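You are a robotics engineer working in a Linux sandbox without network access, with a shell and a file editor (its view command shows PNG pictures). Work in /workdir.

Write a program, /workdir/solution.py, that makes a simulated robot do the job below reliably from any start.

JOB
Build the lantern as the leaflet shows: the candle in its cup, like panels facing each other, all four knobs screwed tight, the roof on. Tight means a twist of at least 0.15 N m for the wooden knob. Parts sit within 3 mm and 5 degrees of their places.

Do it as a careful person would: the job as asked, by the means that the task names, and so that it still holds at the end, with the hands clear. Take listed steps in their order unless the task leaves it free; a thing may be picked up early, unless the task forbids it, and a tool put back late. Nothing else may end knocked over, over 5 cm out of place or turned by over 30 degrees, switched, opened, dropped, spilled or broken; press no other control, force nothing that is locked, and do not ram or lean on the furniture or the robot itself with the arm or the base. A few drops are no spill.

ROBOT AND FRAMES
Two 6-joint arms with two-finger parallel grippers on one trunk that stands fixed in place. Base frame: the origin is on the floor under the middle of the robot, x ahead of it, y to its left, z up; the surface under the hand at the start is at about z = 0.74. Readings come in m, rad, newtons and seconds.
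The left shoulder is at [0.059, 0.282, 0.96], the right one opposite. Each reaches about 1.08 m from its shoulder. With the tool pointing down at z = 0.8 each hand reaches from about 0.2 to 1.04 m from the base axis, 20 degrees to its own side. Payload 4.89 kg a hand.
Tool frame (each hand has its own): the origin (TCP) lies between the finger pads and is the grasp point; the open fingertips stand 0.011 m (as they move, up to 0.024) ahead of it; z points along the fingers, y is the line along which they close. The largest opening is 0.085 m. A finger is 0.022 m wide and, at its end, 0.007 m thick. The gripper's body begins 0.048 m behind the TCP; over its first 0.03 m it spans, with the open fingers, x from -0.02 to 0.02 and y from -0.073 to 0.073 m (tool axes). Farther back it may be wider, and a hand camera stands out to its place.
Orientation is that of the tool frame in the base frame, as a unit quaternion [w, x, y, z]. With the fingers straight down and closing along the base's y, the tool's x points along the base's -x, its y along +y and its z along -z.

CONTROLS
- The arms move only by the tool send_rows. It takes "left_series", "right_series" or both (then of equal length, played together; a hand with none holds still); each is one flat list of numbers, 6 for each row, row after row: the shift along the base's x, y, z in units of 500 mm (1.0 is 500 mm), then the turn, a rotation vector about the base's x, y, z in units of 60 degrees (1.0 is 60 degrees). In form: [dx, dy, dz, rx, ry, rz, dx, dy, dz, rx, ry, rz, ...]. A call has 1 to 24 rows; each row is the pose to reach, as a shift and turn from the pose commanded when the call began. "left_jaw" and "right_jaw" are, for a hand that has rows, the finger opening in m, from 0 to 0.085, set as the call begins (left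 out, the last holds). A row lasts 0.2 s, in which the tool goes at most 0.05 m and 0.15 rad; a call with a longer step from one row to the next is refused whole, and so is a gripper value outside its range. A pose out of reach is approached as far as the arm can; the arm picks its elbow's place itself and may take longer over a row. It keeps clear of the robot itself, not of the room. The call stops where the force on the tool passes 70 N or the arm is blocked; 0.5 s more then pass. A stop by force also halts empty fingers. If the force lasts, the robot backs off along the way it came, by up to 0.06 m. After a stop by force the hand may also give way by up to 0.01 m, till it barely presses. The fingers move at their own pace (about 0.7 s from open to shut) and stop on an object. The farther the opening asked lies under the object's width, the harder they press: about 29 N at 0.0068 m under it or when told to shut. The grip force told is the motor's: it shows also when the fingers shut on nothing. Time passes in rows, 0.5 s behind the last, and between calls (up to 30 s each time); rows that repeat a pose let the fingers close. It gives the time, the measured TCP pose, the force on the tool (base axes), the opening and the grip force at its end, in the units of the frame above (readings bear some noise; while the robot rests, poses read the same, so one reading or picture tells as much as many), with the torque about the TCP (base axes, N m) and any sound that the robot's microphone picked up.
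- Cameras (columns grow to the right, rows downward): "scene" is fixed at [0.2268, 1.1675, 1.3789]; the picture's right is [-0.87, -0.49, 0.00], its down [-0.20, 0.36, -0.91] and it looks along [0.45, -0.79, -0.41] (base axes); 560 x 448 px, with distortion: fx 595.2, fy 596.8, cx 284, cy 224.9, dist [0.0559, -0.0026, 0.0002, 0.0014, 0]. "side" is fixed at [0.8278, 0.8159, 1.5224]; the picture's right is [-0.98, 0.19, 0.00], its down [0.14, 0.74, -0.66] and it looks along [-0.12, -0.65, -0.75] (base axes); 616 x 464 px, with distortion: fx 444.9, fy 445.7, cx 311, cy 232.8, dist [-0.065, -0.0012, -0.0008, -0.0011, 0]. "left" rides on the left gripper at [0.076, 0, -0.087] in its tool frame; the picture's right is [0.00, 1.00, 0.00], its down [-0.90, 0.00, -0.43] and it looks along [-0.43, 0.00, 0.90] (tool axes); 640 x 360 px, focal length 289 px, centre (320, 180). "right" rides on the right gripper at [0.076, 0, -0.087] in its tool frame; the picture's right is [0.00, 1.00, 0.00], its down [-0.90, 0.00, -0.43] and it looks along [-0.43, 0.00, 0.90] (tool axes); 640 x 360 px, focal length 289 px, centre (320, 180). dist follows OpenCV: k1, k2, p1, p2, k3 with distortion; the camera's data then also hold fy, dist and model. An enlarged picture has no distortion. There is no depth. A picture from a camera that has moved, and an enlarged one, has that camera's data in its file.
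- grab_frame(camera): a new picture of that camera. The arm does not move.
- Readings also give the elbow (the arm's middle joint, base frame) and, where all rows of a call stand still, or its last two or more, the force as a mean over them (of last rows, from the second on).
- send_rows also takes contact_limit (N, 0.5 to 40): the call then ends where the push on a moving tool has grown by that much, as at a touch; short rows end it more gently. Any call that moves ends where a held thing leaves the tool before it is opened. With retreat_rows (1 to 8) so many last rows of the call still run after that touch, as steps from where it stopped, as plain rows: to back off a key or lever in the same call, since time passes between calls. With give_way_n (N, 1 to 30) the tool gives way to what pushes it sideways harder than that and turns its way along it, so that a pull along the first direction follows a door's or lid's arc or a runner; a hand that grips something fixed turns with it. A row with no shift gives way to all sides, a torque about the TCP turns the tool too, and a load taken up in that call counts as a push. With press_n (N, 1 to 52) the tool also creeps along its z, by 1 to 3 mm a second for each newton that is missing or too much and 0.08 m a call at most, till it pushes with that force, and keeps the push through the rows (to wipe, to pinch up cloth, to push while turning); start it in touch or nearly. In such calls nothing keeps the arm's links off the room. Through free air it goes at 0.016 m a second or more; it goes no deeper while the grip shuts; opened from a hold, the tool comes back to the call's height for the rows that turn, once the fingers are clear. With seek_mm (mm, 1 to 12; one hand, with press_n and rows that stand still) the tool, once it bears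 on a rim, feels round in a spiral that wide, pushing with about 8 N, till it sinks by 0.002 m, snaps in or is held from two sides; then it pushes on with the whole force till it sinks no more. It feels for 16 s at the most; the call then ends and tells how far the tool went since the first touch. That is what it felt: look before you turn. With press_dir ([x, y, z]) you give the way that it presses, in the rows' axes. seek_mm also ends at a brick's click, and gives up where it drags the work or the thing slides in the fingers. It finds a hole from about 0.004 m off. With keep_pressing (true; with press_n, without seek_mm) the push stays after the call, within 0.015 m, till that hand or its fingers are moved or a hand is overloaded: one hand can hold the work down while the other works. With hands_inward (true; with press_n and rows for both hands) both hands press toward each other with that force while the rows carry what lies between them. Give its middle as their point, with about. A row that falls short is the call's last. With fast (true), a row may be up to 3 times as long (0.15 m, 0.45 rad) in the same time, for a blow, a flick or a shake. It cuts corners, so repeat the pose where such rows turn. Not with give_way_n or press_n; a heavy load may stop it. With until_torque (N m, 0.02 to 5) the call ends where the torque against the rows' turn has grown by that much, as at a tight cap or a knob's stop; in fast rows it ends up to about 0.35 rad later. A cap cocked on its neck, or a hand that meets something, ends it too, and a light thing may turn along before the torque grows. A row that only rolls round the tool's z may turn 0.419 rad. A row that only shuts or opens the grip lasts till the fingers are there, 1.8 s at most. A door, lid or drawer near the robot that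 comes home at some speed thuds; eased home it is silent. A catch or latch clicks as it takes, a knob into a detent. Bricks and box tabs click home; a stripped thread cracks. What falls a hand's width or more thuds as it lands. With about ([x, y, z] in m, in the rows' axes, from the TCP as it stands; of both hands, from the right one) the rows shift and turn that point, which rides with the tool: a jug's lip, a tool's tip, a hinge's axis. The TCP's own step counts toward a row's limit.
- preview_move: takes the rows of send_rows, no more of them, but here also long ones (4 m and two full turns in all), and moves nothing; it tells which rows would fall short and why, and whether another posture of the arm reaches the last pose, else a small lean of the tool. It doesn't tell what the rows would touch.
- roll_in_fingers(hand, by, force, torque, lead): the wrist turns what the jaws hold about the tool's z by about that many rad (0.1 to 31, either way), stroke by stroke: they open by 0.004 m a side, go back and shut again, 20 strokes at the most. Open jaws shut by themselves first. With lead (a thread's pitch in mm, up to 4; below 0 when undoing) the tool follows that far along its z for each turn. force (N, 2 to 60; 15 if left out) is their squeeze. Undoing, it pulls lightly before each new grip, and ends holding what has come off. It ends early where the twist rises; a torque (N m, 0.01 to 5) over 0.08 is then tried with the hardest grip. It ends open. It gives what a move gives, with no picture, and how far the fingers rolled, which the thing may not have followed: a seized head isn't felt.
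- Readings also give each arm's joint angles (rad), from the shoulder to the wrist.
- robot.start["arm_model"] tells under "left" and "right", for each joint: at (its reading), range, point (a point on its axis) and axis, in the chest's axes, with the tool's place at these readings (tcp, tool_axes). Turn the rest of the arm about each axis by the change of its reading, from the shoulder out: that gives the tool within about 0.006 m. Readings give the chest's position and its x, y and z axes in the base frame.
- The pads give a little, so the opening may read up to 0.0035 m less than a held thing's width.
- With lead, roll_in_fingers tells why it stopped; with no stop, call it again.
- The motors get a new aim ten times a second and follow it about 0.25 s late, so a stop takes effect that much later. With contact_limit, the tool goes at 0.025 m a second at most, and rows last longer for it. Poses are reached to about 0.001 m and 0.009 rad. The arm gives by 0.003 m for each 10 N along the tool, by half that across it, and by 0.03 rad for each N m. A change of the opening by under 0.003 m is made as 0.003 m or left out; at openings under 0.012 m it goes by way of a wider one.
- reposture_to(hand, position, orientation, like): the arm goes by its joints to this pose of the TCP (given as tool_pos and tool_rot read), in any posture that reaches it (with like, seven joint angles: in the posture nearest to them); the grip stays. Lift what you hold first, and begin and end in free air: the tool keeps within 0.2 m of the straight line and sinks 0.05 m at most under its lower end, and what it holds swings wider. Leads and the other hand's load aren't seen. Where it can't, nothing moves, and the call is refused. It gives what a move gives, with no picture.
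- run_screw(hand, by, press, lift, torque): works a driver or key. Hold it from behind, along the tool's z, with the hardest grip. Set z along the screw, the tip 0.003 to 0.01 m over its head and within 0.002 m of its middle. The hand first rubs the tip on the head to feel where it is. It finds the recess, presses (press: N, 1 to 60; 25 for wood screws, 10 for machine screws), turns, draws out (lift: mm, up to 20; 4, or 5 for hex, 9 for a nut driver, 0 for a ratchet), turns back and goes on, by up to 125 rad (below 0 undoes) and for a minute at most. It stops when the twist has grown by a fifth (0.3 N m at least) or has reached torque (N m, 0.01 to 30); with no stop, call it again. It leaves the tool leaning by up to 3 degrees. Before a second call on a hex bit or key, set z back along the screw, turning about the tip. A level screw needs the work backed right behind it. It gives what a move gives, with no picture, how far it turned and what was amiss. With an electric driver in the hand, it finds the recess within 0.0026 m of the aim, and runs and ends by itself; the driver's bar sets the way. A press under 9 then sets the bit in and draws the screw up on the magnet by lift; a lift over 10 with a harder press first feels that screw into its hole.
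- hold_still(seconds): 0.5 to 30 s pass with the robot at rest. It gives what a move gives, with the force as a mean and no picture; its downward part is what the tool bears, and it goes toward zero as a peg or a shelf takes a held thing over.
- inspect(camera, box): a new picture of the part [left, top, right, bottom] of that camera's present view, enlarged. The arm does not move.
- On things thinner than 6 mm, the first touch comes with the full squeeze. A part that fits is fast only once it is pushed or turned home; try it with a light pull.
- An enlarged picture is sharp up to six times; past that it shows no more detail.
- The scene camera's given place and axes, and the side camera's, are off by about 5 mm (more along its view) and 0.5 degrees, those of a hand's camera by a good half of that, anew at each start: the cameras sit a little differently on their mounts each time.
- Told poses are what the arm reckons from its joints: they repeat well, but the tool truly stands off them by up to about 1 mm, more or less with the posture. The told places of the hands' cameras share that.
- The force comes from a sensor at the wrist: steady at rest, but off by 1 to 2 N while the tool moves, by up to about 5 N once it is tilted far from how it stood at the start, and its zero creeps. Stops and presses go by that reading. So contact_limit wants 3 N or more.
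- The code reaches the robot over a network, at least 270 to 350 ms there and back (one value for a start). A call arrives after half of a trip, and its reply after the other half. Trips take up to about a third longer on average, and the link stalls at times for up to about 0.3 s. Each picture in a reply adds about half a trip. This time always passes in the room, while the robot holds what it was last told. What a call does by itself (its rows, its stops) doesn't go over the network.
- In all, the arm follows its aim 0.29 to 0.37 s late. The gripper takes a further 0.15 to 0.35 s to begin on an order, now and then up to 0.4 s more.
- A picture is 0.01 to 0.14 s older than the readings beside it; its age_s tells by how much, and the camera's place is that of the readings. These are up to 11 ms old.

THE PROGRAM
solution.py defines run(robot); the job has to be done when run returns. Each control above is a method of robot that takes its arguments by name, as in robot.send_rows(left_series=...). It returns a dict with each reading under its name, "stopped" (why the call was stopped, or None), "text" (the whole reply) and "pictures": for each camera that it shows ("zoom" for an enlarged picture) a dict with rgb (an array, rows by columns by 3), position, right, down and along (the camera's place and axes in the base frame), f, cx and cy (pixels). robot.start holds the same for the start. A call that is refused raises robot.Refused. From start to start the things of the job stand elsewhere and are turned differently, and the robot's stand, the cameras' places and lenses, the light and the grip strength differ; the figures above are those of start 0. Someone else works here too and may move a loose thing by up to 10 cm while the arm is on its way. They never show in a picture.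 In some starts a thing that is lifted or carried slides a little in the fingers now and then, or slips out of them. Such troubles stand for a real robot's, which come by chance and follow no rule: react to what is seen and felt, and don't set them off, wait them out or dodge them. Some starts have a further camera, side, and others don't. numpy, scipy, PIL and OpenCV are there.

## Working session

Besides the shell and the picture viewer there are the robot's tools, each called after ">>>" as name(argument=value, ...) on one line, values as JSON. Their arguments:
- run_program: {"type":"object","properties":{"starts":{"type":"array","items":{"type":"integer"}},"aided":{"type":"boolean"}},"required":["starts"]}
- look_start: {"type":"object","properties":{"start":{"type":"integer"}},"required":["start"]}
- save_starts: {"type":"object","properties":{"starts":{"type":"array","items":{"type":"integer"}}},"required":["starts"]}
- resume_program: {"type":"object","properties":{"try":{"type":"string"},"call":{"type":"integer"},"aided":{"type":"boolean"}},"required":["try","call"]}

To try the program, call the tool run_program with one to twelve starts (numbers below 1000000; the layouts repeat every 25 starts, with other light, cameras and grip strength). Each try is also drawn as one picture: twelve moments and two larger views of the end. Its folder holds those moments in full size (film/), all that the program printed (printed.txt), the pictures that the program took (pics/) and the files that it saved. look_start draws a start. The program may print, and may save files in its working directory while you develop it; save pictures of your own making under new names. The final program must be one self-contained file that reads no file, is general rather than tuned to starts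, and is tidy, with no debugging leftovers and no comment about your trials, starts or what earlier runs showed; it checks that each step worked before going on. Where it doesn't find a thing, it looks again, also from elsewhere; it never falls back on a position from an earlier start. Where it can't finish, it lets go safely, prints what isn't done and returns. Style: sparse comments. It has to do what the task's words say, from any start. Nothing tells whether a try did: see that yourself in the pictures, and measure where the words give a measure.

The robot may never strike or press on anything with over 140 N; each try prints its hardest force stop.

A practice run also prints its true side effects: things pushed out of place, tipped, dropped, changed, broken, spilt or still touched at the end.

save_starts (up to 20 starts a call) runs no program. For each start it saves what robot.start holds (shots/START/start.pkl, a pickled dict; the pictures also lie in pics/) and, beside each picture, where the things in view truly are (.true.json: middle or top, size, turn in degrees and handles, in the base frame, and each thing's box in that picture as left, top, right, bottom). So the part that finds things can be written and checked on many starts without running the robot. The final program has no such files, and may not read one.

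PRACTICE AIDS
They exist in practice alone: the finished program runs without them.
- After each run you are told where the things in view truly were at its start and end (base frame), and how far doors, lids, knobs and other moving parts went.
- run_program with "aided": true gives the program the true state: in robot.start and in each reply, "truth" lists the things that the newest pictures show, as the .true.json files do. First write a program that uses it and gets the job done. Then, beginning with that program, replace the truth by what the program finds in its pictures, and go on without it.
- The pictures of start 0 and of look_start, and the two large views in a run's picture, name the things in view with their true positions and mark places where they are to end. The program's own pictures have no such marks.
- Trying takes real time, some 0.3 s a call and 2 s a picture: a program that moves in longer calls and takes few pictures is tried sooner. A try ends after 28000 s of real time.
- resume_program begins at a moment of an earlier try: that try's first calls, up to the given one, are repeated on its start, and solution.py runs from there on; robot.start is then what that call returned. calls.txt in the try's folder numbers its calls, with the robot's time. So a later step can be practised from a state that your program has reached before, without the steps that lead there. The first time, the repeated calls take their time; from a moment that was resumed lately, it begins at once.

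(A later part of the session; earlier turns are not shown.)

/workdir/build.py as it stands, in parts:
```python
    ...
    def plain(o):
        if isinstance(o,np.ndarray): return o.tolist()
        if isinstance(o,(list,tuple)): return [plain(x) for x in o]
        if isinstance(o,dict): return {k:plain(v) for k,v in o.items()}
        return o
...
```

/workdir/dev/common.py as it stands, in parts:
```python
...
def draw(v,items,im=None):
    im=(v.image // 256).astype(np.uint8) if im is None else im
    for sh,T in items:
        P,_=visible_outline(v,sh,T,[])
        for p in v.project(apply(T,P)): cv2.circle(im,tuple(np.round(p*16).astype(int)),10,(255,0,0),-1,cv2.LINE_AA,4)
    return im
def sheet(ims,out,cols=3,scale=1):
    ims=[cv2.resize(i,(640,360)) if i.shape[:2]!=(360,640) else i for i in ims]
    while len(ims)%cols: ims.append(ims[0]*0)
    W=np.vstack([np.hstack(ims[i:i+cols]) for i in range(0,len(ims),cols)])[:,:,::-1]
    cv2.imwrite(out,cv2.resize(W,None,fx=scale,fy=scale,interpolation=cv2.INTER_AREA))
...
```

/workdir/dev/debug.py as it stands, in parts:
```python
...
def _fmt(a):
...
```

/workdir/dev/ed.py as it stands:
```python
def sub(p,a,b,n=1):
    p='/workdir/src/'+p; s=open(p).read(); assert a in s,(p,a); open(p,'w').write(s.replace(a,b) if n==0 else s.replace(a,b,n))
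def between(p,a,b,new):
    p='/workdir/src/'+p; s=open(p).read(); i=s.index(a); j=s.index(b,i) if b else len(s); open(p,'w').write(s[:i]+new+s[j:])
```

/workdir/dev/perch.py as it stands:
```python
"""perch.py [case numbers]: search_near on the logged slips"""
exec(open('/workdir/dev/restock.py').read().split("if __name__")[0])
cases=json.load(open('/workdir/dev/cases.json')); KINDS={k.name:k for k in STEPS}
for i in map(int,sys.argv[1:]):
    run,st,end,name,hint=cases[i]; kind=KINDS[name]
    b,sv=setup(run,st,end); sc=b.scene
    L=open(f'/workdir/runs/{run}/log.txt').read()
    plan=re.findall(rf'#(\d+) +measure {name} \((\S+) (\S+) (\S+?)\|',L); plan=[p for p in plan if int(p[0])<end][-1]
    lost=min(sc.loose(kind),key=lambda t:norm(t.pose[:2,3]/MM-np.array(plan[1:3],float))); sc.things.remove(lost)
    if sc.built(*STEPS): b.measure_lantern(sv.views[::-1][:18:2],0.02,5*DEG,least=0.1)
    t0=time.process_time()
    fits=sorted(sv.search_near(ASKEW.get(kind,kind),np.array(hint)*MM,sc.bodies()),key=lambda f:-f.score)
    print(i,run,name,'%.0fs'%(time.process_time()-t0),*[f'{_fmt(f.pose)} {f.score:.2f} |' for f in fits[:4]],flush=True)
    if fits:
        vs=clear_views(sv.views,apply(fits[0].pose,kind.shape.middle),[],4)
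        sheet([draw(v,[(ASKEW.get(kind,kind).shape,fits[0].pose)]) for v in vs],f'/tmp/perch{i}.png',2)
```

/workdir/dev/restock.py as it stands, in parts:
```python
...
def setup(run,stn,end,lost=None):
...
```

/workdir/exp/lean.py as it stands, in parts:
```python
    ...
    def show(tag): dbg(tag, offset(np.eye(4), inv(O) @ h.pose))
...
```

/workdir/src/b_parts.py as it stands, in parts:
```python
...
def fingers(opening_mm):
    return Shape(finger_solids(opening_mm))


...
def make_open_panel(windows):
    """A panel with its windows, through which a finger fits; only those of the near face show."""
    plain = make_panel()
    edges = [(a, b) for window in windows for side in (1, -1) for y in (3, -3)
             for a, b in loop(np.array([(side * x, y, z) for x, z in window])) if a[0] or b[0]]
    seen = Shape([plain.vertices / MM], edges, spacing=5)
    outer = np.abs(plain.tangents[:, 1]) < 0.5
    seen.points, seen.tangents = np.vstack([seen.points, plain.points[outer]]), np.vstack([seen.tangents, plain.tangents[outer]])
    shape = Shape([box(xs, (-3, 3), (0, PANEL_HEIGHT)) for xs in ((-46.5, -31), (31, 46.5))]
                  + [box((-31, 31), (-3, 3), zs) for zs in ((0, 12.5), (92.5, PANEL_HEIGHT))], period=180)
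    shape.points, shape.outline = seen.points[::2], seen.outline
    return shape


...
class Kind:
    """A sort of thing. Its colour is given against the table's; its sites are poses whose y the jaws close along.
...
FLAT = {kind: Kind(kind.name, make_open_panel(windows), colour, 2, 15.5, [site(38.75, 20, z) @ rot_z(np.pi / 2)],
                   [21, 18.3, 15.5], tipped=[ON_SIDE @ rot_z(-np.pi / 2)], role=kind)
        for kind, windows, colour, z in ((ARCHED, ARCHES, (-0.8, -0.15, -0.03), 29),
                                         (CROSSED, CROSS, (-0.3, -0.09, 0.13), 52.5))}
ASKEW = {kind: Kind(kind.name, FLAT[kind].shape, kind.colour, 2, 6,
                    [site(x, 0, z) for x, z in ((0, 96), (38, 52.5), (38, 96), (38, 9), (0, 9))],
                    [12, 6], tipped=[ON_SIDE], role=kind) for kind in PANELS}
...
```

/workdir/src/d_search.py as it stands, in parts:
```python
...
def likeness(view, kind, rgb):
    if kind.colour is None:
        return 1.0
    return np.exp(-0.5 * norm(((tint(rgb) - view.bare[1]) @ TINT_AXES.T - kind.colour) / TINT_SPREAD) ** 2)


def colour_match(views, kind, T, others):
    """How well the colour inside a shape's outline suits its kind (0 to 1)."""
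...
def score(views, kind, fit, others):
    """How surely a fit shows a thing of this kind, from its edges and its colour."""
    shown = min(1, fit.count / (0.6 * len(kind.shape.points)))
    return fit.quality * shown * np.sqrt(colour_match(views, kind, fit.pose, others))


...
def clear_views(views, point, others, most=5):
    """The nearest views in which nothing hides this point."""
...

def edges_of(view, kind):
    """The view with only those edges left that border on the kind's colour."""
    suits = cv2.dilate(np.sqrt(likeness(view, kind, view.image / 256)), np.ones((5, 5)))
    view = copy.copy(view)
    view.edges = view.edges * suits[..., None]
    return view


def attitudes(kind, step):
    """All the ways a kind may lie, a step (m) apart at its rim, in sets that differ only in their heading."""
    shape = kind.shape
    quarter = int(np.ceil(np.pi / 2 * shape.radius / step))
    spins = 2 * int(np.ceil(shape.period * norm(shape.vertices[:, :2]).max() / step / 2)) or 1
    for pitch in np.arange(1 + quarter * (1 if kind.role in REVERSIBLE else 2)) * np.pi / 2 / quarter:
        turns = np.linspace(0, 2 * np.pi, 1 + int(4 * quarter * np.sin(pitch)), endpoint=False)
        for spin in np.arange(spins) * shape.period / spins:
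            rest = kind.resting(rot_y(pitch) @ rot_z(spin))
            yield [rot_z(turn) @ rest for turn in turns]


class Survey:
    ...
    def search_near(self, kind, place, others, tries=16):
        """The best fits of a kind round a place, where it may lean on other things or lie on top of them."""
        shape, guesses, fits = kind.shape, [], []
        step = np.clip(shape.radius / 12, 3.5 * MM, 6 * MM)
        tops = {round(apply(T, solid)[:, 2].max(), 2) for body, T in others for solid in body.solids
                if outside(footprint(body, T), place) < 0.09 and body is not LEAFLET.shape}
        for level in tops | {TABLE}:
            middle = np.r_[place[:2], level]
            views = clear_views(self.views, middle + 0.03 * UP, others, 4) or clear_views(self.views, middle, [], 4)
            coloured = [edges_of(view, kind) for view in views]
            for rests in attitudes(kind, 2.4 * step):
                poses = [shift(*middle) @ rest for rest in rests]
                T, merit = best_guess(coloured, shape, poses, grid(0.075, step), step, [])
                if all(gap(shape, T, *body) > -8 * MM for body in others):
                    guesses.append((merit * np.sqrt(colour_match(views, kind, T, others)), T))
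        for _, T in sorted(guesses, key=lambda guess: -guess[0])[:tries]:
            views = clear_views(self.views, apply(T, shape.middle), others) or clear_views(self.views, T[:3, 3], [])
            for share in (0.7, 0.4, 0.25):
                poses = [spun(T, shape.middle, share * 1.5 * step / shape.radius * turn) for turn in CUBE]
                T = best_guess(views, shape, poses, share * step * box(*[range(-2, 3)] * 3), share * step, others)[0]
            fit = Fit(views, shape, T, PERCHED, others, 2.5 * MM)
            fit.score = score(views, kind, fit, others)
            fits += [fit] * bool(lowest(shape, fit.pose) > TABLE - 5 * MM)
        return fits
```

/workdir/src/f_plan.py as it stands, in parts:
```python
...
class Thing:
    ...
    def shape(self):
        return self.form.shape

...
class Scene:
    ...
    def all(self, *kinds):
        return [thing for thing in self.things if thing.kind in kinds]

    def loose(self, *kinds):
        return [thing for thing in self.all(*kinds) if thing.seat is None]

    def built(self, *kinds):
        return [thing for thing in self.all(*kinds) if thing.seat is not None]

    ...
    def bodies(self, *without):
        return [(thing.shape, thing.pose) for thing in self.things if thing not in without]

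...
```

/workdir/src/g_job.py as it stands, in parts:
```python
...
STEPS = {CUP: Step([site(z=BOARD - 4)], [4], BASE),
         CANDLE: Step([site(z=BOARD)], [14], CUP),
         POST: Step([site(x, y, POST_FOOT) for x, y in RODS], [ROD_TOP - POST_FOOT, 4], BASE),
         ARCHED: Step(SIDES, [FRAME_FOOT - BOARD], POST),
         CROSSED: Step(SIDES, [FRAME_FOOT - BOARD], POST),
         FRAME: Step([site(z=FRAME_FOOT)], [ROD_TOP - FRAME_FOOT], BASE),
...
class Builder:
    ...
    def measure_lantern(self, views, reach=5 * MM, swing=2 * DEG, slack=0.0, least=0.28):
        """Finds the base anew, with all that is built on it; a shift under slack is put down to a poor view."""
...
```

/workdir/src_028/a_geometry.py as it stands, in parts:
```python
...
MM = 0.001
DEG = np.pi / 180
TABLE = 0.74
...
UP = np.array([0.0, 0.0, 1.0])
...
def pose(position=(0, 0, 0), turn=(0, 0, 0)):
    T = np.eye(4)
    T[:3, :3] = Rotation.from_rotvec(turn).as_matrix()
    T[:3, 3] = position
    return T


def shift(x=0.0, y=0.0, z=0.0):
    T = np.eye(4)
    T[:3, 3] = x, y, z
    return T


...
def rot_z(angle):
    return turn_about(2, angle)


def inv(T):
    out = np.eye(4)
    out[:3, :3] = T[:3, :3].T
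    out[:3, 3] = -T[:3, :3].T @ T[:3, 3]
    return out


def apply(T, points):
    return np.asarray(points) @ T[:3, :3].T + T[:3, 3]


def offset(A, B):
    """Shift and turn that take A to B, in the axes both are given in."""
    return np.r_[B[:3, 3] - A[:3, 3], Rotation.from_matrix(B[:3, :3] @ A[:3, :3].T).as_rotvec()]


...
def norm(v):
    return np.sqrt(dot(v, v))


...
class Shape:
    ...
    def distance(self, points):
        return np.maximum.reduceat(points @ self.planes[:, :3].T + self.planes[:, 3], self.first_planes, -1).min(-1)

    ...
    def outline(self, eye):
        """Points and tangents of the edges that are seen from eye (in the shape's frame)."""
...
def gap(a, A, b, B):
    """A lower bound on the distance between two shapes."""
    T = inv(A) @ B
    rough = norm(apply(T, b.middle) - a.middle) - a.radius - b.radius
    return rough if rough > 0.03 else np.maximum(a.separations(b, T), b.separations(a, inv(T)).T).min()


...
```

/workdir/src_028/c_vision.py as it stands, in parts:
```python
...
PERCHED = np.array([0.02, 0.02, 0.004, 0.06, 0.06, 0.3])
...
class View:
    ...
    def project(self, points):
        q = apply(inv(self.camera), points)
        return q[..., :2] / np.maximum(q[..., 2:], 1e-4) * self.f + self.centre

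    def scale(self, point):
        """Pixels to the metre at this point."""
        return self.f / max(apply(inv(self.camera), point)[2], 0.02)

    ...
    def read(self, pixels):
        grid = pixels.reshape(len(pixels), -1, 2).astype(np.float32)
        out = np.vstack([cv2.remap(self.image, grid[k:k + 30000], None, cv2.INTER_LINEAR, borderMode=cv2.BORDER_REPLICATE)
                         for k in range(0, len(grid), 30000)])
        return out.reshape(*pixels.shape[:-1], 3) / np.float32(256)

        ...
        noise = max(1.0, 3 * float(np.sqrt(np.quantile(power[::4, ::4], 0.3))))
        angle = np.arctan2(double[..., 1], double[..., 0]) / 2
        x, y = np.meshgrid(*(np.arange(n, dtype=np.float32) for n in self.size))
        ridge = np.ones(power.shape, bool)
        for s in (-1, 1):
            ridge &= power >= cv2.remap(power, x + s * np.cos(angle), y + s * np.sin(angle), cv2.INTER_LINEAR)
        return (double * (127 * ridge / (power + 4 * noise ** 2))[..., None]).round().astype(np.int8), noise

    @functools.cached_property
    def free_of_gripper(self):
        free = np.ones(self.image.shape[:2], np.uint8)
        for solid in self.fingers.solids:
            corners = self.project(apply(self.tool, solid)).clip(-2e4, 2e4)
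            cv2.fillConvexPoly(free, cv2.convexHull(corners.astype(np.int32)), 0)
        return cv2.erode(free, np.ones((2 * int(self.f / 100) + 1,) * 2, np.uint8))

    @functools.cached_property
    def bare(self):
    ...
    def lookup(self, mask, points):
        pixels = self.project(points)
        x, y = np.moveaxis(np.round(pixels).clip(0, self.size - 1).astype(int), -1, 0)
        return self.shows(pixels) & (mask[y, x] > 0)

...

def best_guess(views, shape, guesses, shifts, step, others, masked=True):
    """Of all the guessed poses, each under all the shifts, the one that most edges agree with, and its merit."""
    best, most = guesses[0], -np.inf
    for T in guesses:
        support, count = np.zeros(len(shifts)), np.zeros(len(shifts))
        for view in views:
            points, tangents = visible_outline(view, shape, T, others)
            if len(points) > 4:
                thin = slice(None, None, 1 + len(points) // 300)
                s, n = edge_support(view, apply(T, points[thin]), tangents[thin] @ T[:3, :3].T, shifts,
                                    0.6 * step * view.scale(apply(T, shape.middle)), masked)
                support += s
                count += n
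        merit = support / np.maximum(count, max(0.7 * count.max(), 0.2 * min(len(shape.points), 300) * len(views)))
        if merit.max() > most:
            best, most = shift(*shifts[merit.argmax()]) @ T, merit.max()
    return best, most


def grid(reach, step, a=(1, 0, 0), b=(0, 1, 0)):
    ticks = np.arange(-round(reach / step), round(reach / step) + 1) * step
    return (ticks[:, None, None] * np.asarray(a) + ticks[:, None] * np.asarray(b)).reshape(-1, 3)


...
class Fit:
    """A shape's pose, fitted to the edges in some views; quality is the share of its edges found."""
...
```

View /workdir/m1.png

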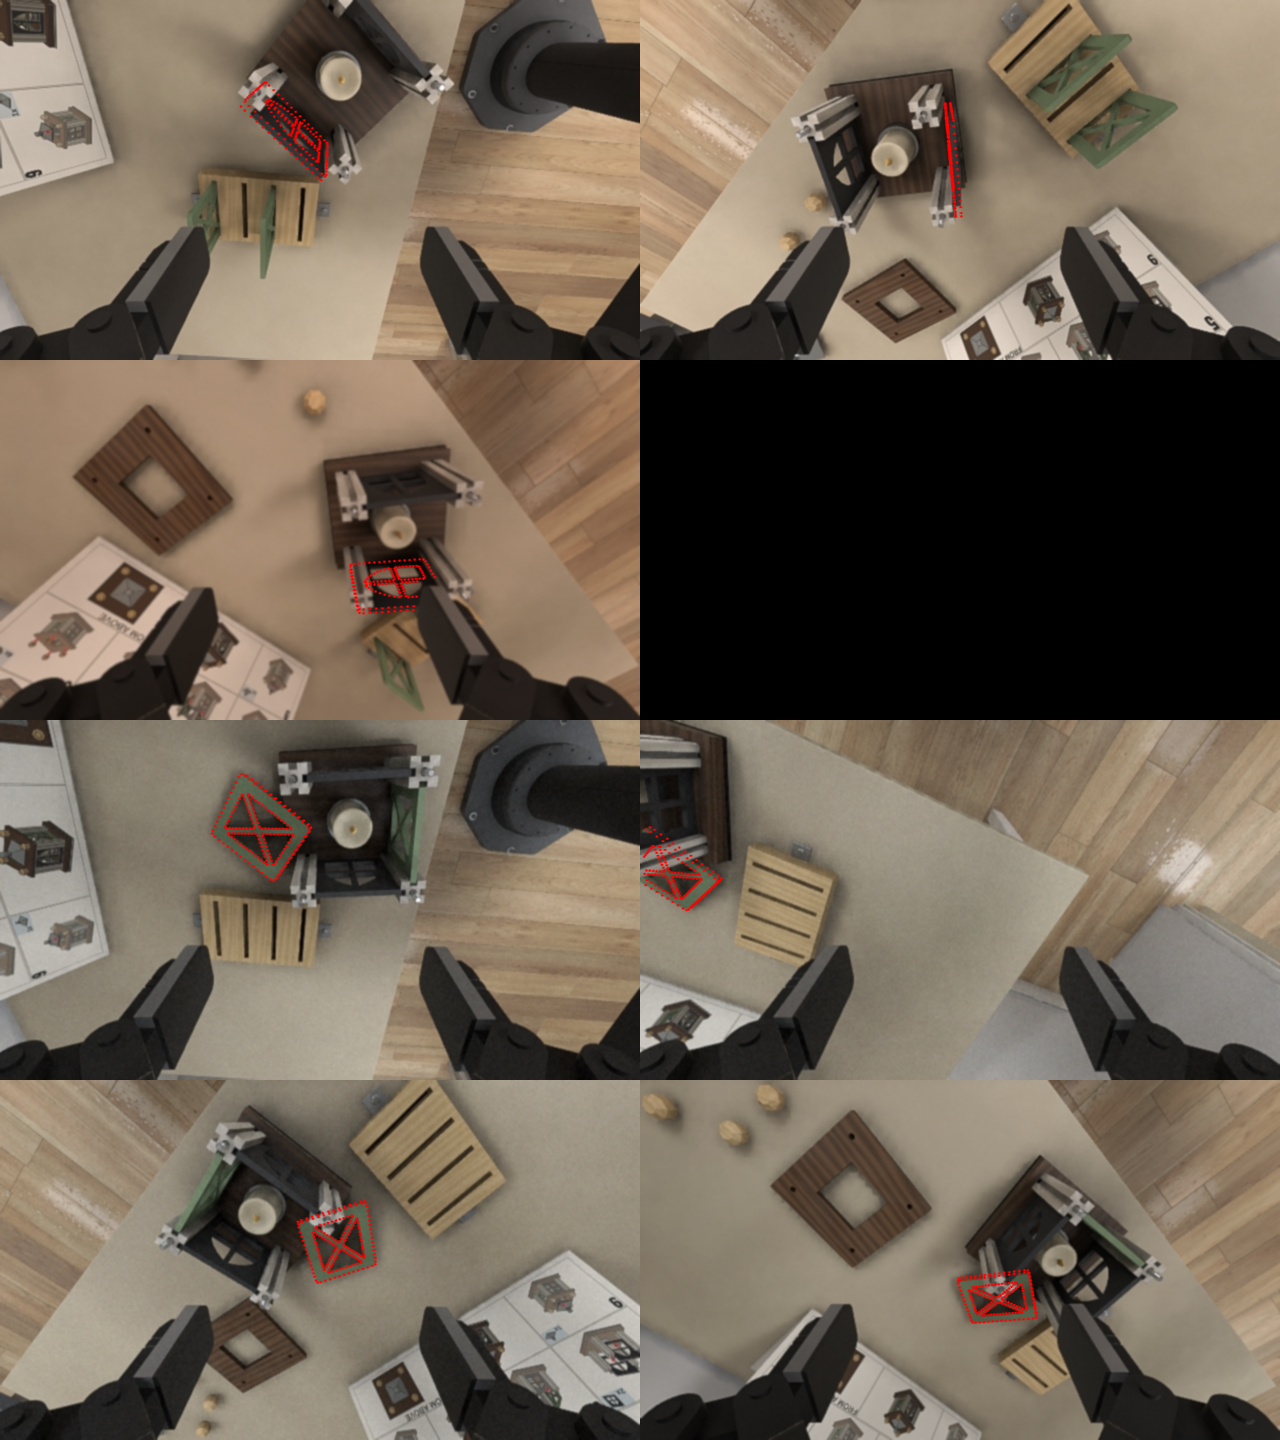

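```bash
cd /workdir; pkill -f perch.py; python3 - <<'EOF'
exec(open('dev/ed.py').read())
b='b_parts.py'
sub(b,"    shape.points, shape.outline = seen.points[::2], seen.outline\n","    shape.points = seen.points[::2]\n    shape.outline = lambda eye: (seen if abs(eye[1]) > 0.2 * norm(eye - plain.middle) else plain).outline(eye)\n")
sub(b,"only those of the near face show.","only those of the near face show, and not edge on.")
sub(b,"ASKEW = {kind: Kind(kind.name, FLAT[kind].shape, kind.colour, 2, 6,","ASKEW = {kind: Kind(kind.name, FLAT[kind].shape, np.add(kind.colour, FLAT[kind].colour) / 2, 2, 6,")
d='d_search.py'
between(d,'def edges_of(','def attitudes(','''def narrowed(view, kind, reach):
    """The view with only the edges that border on the kind's colour, and the pixels within reach of that colour."""
    suits = np.sqrt(likeness(view, kind, view.image / 256))
    view = copy.copy(view)
    view.edges = view.edges * cv2.dilate(suits, np.ones((5, 5)))[..., None]
    return view, ndimage.distance_transform_edt(cv2.erode(suits * view.free_of_gripper, np.ones((3, 3))) < 0.5) < reach


''')
between(d,'        for level in tops | {TABLE}:','        for _, T in sorted(guesses, key=lambda guess: -guess[0])[:tries]:','''        middle = np.r_[place[:2], TABLE]
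        views = clear_views(self.views, middle + 0.06 * UP, [], 6)
        coloured, masks = zip(*(narrowed(view, kind, 0.4 * shape.radius * view.scale(middle + 0.06 * UP)) for view in views))
        shifts = np.vstack([grid(0.12, step) + (level - TABLE) * UP for level in tops | {TABLE}])
        shifts = shifts[np.min([body.distance(apply(inv(T), middle + shifts + 0.012 * UP)) for body, T in others], axis=0) > -0.01]
        for rests in attitudes(kind, 2.4 * step):
            middles = middle + shifts + apply(rests[0], shape.middle)
            votes = sum(view.lookup(mask, middles) for view, mask in zip(views, masks))
            likely = shifts[votes >= min(0.6 * len(views), votes.max())]
            COUNT.append(len(likely))  # dbg
            T, merit = best_guess(coloured, shape, [shift(*middle) @ rest for rest in rests], likely, step, [], most=70)
            if all(gap(shape, T, *body) > -8 * MM for body in others):
                guesses.append((merit * np.sqrt(colour_match(views, kind, T, others)), T))
''')
sub(d,"            views = clear_views(self.views, apply(T, shape.middle), others) or clear_views(self.views, T[:3, 3], [])\n","            views = clear_views(self.views, apply(T, shape.middle), [], 9) or self.views\n")
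c='c_vision.py'
sub(c,"def best_guess(views, shape, guesses, shifts, step, others, masked=True):","def best_guess(views, shape, guesses, shifts, step, others, masked=True, most=300):")
sub(c,"best, most = guesses[0], -np.inf","best, top = guesses[0], -np.inf")
sub(c,"1 + len(points) // 300)","1 + len(points) // most)")
sub(c,"min(len(shape.points), 300)","min(len(shape.points), most)")
sub(c,"""        if merit.max() > most:
            best, most = shift(*shifts[merit.argmax()]) @ T, merit.max()
    return best, most""","""        if merit.max() > top:
            best, top = shift(*shifts[merit.argmax()]) @ T, merit.max()
    return best, top""")
s=open('dev/perch.py').read()
s=s.replace("    t0=time.process_time()\n","    t0=time.process_time(); COUNT=[]\n").replace("""*[f'{_fmt(f.pose)} {f.score:.2f} |' for f in fits[:4]]""","""'n%d'%np.mean(COUNT),*[f'{_fmt(f.pose@shift(*kind.shape.middle))} {f.score:.2f} |' for k,f in enumerate(fits) if all(norm(offset(f.pose,g.pose)[:3])>0.004 for g in fits[:k])][:4]""")
open('dev/perch.py','w').write(s)
EOF
(timeout 550 python3 dev/perch.py 12 11 17 19 1 4 5 6 > /tmp/p1.txt 2>&1 &); timeout 550 python3 dev/perch.py 2 9 15 0 7 8 10 14 16; sleep 3; cat /tmp/p1.txt
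```

```text
2 027_start53 arched panel 80s n4009 (764.3 71.8 839.8|-49.4 t24.1) 0.30 | (773.8 65.2 822.8|127.7 t5.5) 0.24 | (774.0 65.2 823.0|127.9 t5.7) 0.24 | (761.6 85.1 836.0|127.8 t116.7) 0.24 |
9 027_start65 crossed panel 32s n2105 (662.1 29.1 826.9|-158.3 t89.8) 0.63 | (827.0 62.6 761.2|-119.4 t78.7) 0.60 | (827.0 62.6 761.1|60.6 t101.2) 0.60 | (659.7 36.8 818.3|-83.6 t13.5) 0.40 |
15 030_start81 arched panel 123s n4813 (713.2 8.7 818.6|-63.1 t0.2) 0.41 | (713.3 8.7 818.6|116.8 t0.3) 0.35 | (710.1 13.7 824.7|-105.2 t89.6) 0.32 | (710.2 20.5 827.4|94.1 t80.8) 0.27 |
0 027_start52 top frame 151s n5569 (727.8 73.8 894.4|-176.7 t12.1) 0.20 |
7 027_start60 roof 59s n2919 (698.2 -41.8 912.8|177.5 t6.8) 0.51 | (698.1 -46.9 868.8|-2.5 t6.6) 0.46 | (679.4 -53.5 910.2|21.2 t12.5) 0.17 |
8 027_start64 top frame 41s n1011 (804.6 -141.9 837.1|-56.8 t96.5) 0.19 | (792.6 -137.0 851.7|89.8 t83.6) 0.17 | (829.6 -149.1 812.4|-4.0 t74.0) 0.02 |
12 030_start76 arched panel 91s n5489 (747.4 88.7 797.9|-63.7 t41.5) 0.36 | (747.0 88.6 798.4|116.0 t41.8) 0.31 | (745.9 83.8 805.5|-0.6 t68.0) 0.24 | (748.2 91.8 801.2|-58.7 t42.3) 0.22 |
11 029_start68 crossed panel 32s n1074 (709.6 194.3 757.1|175.1 t75.0) 0.45 | (693.6 208.4 796.2|9.8 t86.6) 0.16 |
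17 030_start83 crossed panel 48s n2240 (868.6 -33.9 787.3|146.1 t90.4) 0.43 | (868.6 -33.9 787.3|-34.4 t89.6) 0.43 | (872.7 -31.1 787.8|16.7 t86.8) 0.31 | (871.1 -30.0 788.5|-118.9 t88.0) 0.30 |
19 030_start85 crossed panel 27s n1120 (725.4 109.3 757.9|-163.8 t78.1) 0.66 | (725.4 109.3 757.9|16.2 t101.9) 0.66 | (725.5 109.0 757.7|15.6 t96.7) 0.46 | (726.2 108.9 757.0|-165.3 t87.4) 0.43 |
1 027_start52 roof 33s n2616 (688.4 53.4 914.8|14.2 t0.2) 0.66 | (692.3 52.8 915.5|21.8 t3.9) 0.23 | (661.6 51.4 898.9|41.2 t8.4) 0.20 | (640.4 81.8 894.1|58.1 t9.9) 0.04 |
4 027_start58 top frame 177s n6663 (711.7 -73.6 898.4|53.5 t0.1) 0.61 | (772.7 -101.1 864.5|40.0 t82.8) 0.31 | (757.3 -106.7 827.2|31.3 t89.7) 0.29 | (710.4 -73.4 889.8|-36.6 t11.7) 0.29 |
5 027_start58 knob 13s n1153 (788.2 -65.2 899.1|9.1 t0.7) 0.47 | (788.1 -65.2 897.9|143.3 t0.6) 0.39 | (787.7 -65.1 898.7|-171.9 t73.1) 0.35 | (788.7 -64.5 898.6|91.7 t86.6) 0.32 |
6 027_start59 post 76s n15908 (705.0 101.6 822.3|-38.3 t0.4) 0.64 | (701.1 109.3 827.4|-6.1 t1.2) 0.40 | (705.3 108.6 824.9|25.7 t1.0) 0.39 | (711.4 94.3 828.7|-90.7 t14.4) 0.34 |
```

```bash
cd /workdir; pkill -f perch.py; cat > /tmp/d2.py <<'EOF'
exec(open('/workdir/dev/perch.py').read().split("for i in map")[0])
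def load(i):
    run,st,end,name,hint=cases[i]; kind=KINDS[name]
    b,sv=setup(run,st,end); sc=b.scene
    L=open(f'/workdir/runs/{run}/log.txt').read()
    plan=re.findall(rf'#(\d+) +measure {name} \((\S+) (\S+) (\S+?)\|',L); plan=[p for p in plan if int(p[0])<end][-1]
    lost=min(sc.loose(kind),key=lambda t:norm(t.pose[:2,3]/MM-np.array(plan[1:3],float))); sc.things.remove(lost)
    if sc.built(*STEPS): b.measure_lantern(sv.views[::-1][:18:2],0.02,5*DEG,least=0.1)
    return b,sv,ASKEW.get(kind,kind),np.array(hint)*MM
if __name__=='__main__':
  b,sv,kind,place=load(2); shape=kind.shape; others=b.scene.bodies()
  T=at(0.7753,0.0706,139.5,0.766); middle=np.r_[place[:2],TABLE]
  views = clear_views(sv.views, middle + 0.06 * UP, [], 6)
  coloured, masks = zip(*(narrowed(view, kind, 0.4 * shape.radius * view.scale(middle + 0.06 * UP)) for view in views))
  for TT in (T,T@rot_z(np.pi),T@rot_z(0.12),at(0.7643,0.0718,-49.4,0.79)):
    print([round(float(best_guess(V,shape,[TT],grid(0.006,0.0058),0.0058,o,most=70)[1]),2) for V in (views,coloured) for o in ([],others)],colour_match(views,kind,TT,others),min(gap(shape,TT,*o) for o in others))
  vs=clear_views(sv.views, apply(T, shape.middle), [], 9); f=Fit(vs,shape,T,PERCHED,others,2.5*MM); print(f.quality,score(vs,kind,f,others))
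  ims=[]
  for v,m in zip(coloured,masks):
    im=draw(v,[(shape,T)]); im[norm(v.edges)>40]=(0,255,0); im[~m]//=2; ims.append(im)
  sheet(ims,'m1.png',2)
EOF
python3 /tmp/d2.py
```

```text
[0.5, 0.51, 0.39, 0.41] 0.6487165507801484 -0.0006227452272956104
[0.5, 0.51, 0.39, 0.41] 0.6487165507801484 -0.0006227452272956104
[0.41, 0.4, 0.31, 0.32] 0.6125093028716668 -0.000615839446208806
[0.31, 0.28, 0.24, 0.23] 0.5715297394536554 0.004620560488008917
0.5832426934040131 0.446480166984058
```

View /workdir/m1.png

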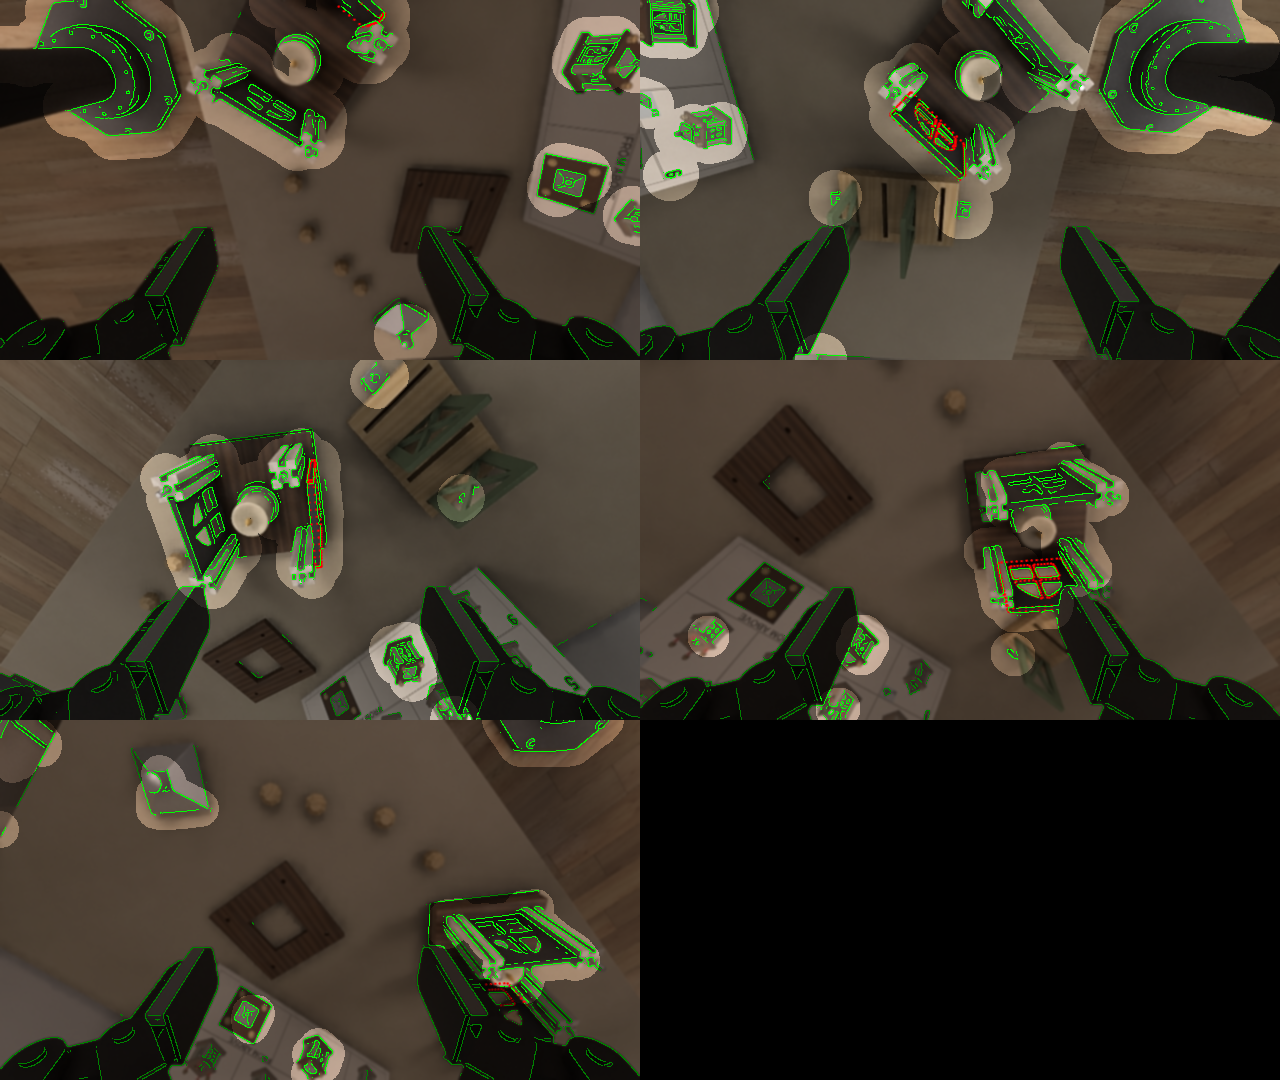

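```bash
cd /workdir; python3 - <<'EOF'
exec(open('dev/ed.py').read())
d='d_search.py'
between(d,'def narrowed(','def attitudes(','''def narrowed(view, kind, reach, others):
    """The view with only the edges that border on the kind's colour, and the pixels far from that colour.

    Others of the kind don't count."""
    twins = [apply(T, shape.vertices) for shape, T in others if shape is kind.role.shape]
    suits = np.sqrt(likeness(view, kind, view.image / 256)) * view.free_of(twins)
    view = copy.copy(view)
    view.edges = view.edges * cv2.dilate(suits, np.ones((5, 5)))[..., None]
    return view, (ndimage.distance_transform_edt(cv2.erode(suits, np.ones((3, 3))) < 0.5) > reach) * view.free_of_gripper


''')
sub(d,"view.scale(middle + 0.06 * UP)) for view in views))","view.scale(middle + 0.06 * UP), others)\n                                for view in views))")
sub(d,"""            votes = sum(view.lookup(mask, middles) for view, mask in zip(views, masks))
            likely = shifts[votes >= min(0.6 * len(views), votes.max())]
""","""            doubts = sum(view.lookup(mask, middles) for view, mask in zip(views, masks))
            likely = shifts[doubts <= max(1, doubts.min())]
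""")
c='c_vision.py'
between(c,'''    @functools.cached_property
    def free_of_gripper(self):''','''    @functools.cached_property
    def bare(self):''','''    def free_of(self, solids):
        """The pixels that show none of these convex solids."""
        free = np.ones(self.image.shape[:2], np.uint8)
        for solid in solids:
            cv2.fillConvexPoly(free, cv2.convexHull(self.project(solid).clip(-2e4, 2e4).astype(np.int32)), 0)
        return cv2.erode(free, np.ones((2 * int(self.f / 100) + 1,) * 2, np.uint8))

    @functools.cached_property
    def free_of_gripper(self):
        return self.free_of([apply(self.tool, solid) for solid in self.fingers.solids])

''')
EOF
(timeout 560 python3 dev/perch.py 12 11 17 19 6 5 13 18 > /tmp/p1.txt 2>&1 &); timeout 560 python3 dev/perch.py 2 9 15 10 14 0; sleep 3; cat /tmp/p1.txt
```

```text
2 027_start53 arched panel 82s n4762 (775.3 70.1 818.7|-40.6 t0.3) 0.44 | (765.6 83.9 837.3|-32.8 t26.5) 0.29 | (775.0 79.5 813.0|-38.7 t9.0) 0.28 | (773.4 72.5 847.5|-86.5 t77.0) 0.27 |
9 027_start65 crossed panel 35s n2843 (827.0 62.6 761.2|-119.4 t78.7) 0.60 | (827.0 62.6 761.1|60.6 t101.2) 0.60 | (820.9 61.3 773.5|-33.7 t59.6) 0.28 | (820.4 59.7 776.1|-31.8 t62.8) 0.28 |
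15 030_start81 arched panel 135s n5692 (713.2 8.7 818.6|-63.1 t0.2) 0.41 | (713.3 8.7 818.6|116.8 t0.3) 0.35 | (710.1 13.7 824.7|-98.8 t89.5) 0.32 | (710.6 13.0 824.7|-73.4 t91.2) 0.30 |
10 027_start65 roof 57s n3036 (724.9 -19.9 915.2|-3.1 t0.4) 0.50 | (725.5 -27.8 922.8|-93.9 t21.9) 0.25 |
14 030_start81 cup 8s n748 (666.2 -100.2 776.0|-3.3 t0.9) 0.55 | (666.2 -100.0 775.9|-132.1 t1.2) 0.55 | (665.8 -98.9 783.6|-92.0 t25.0) 0.33 | (666.6 -98.2 788.4|-84.4 t32.6) 0.32 |
0 027_start52 top frame 223s n7486 (727.8 73.8 894.4|-176.7 t12.1) 0.20 | (754.7 1.0 837.3|-13.3 t84.6) 0.16 |
12 030_start76 arched panel 105s n7206 (747.4 88.7 797.9|-63.7 t41.5) 0.36 | (747.0 88.6 798.4|116.0 t41.8) 0.31 | (745.9 83.8 805.5|-0.6 t67.9) 0.24 | (748.2 91.8 801.2|-58.7 t42.3) 0.22 |
11 029_start68 crossed panel 33s n1281 (709.6 194.3 757.1|175.1 t75.0) 0.45 | (693.6 208.4 796.2|9.8 t86.6) 0.16 |
17 030_start83 crossed panel 33s n934 (868.6 -33.9 787.3|-34.2 t90.4) 0.43 | (868.6 -33.9 787.3|-34.3 t89.6) 0.43 | (872.4 -31.1 787.8|17.3 t87.1) 0.31 | (871.1 -30.0 788.5|-118.9 t88.0) 0.30 |
19 030_start85 crossed panel 30s n1669 (725.4 109.3 757.9|-163.8 t78.1) 0.66 | (725.4 109.3 757.9|16.2 t101.9) 0.66 | (725.5 109.0 757.7|15.6 t96.7) 0.46 | (726.2 108.9 757.0|-165.3 t87.4) 0.43 |
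6 027_start59 post 106s n20419 (705.0 101.6 822.3|51.7 t0.4) 0.63 | (701.1 109.3 827.4|-6.1 t1.2) 0.40 | (705.0 96.5 822.8|118.5 t4.1) 0.39 | (705.3 108.6 824.9|25.7 t1.0) 0.39 |
5 027_start58 knob 15s n512 (788.1 -65.2 899.1|9.1 t0.8) 0.47 | (788.1 -65.2 897.9|143.3 t0.6) 0.39 | (787.7 -65.1 898.7|-171.9 t73.1) 0.35 | (788.5 -64.8 898.6|-30.2 t85.1) 0.34 |
13 030_start80 knob 10s n16626 (490.9 -68.4 854.7|-160.0 t31.2) 0.18 | (497.2 -71.5 854.6|22.4 t63.5) 0.17 | (520.1 -15.9 894.5|174.0 t96.8) 0.16 | (496.7 -72.6 854.6|-106.2 t53.2) 0.16 |
18 030_start84 post 60s n11534 (770.8 114.9 824.5|9.5 t39.6) 0.15 | (729.6 140.8 840.4|80.9 t4.7) 0.14 | (734.9 199.5 796.0|-85.3 t33.9) 0.12 | (744.5 214.1 753.0|-2.9 t87.7) 0.11 |
```

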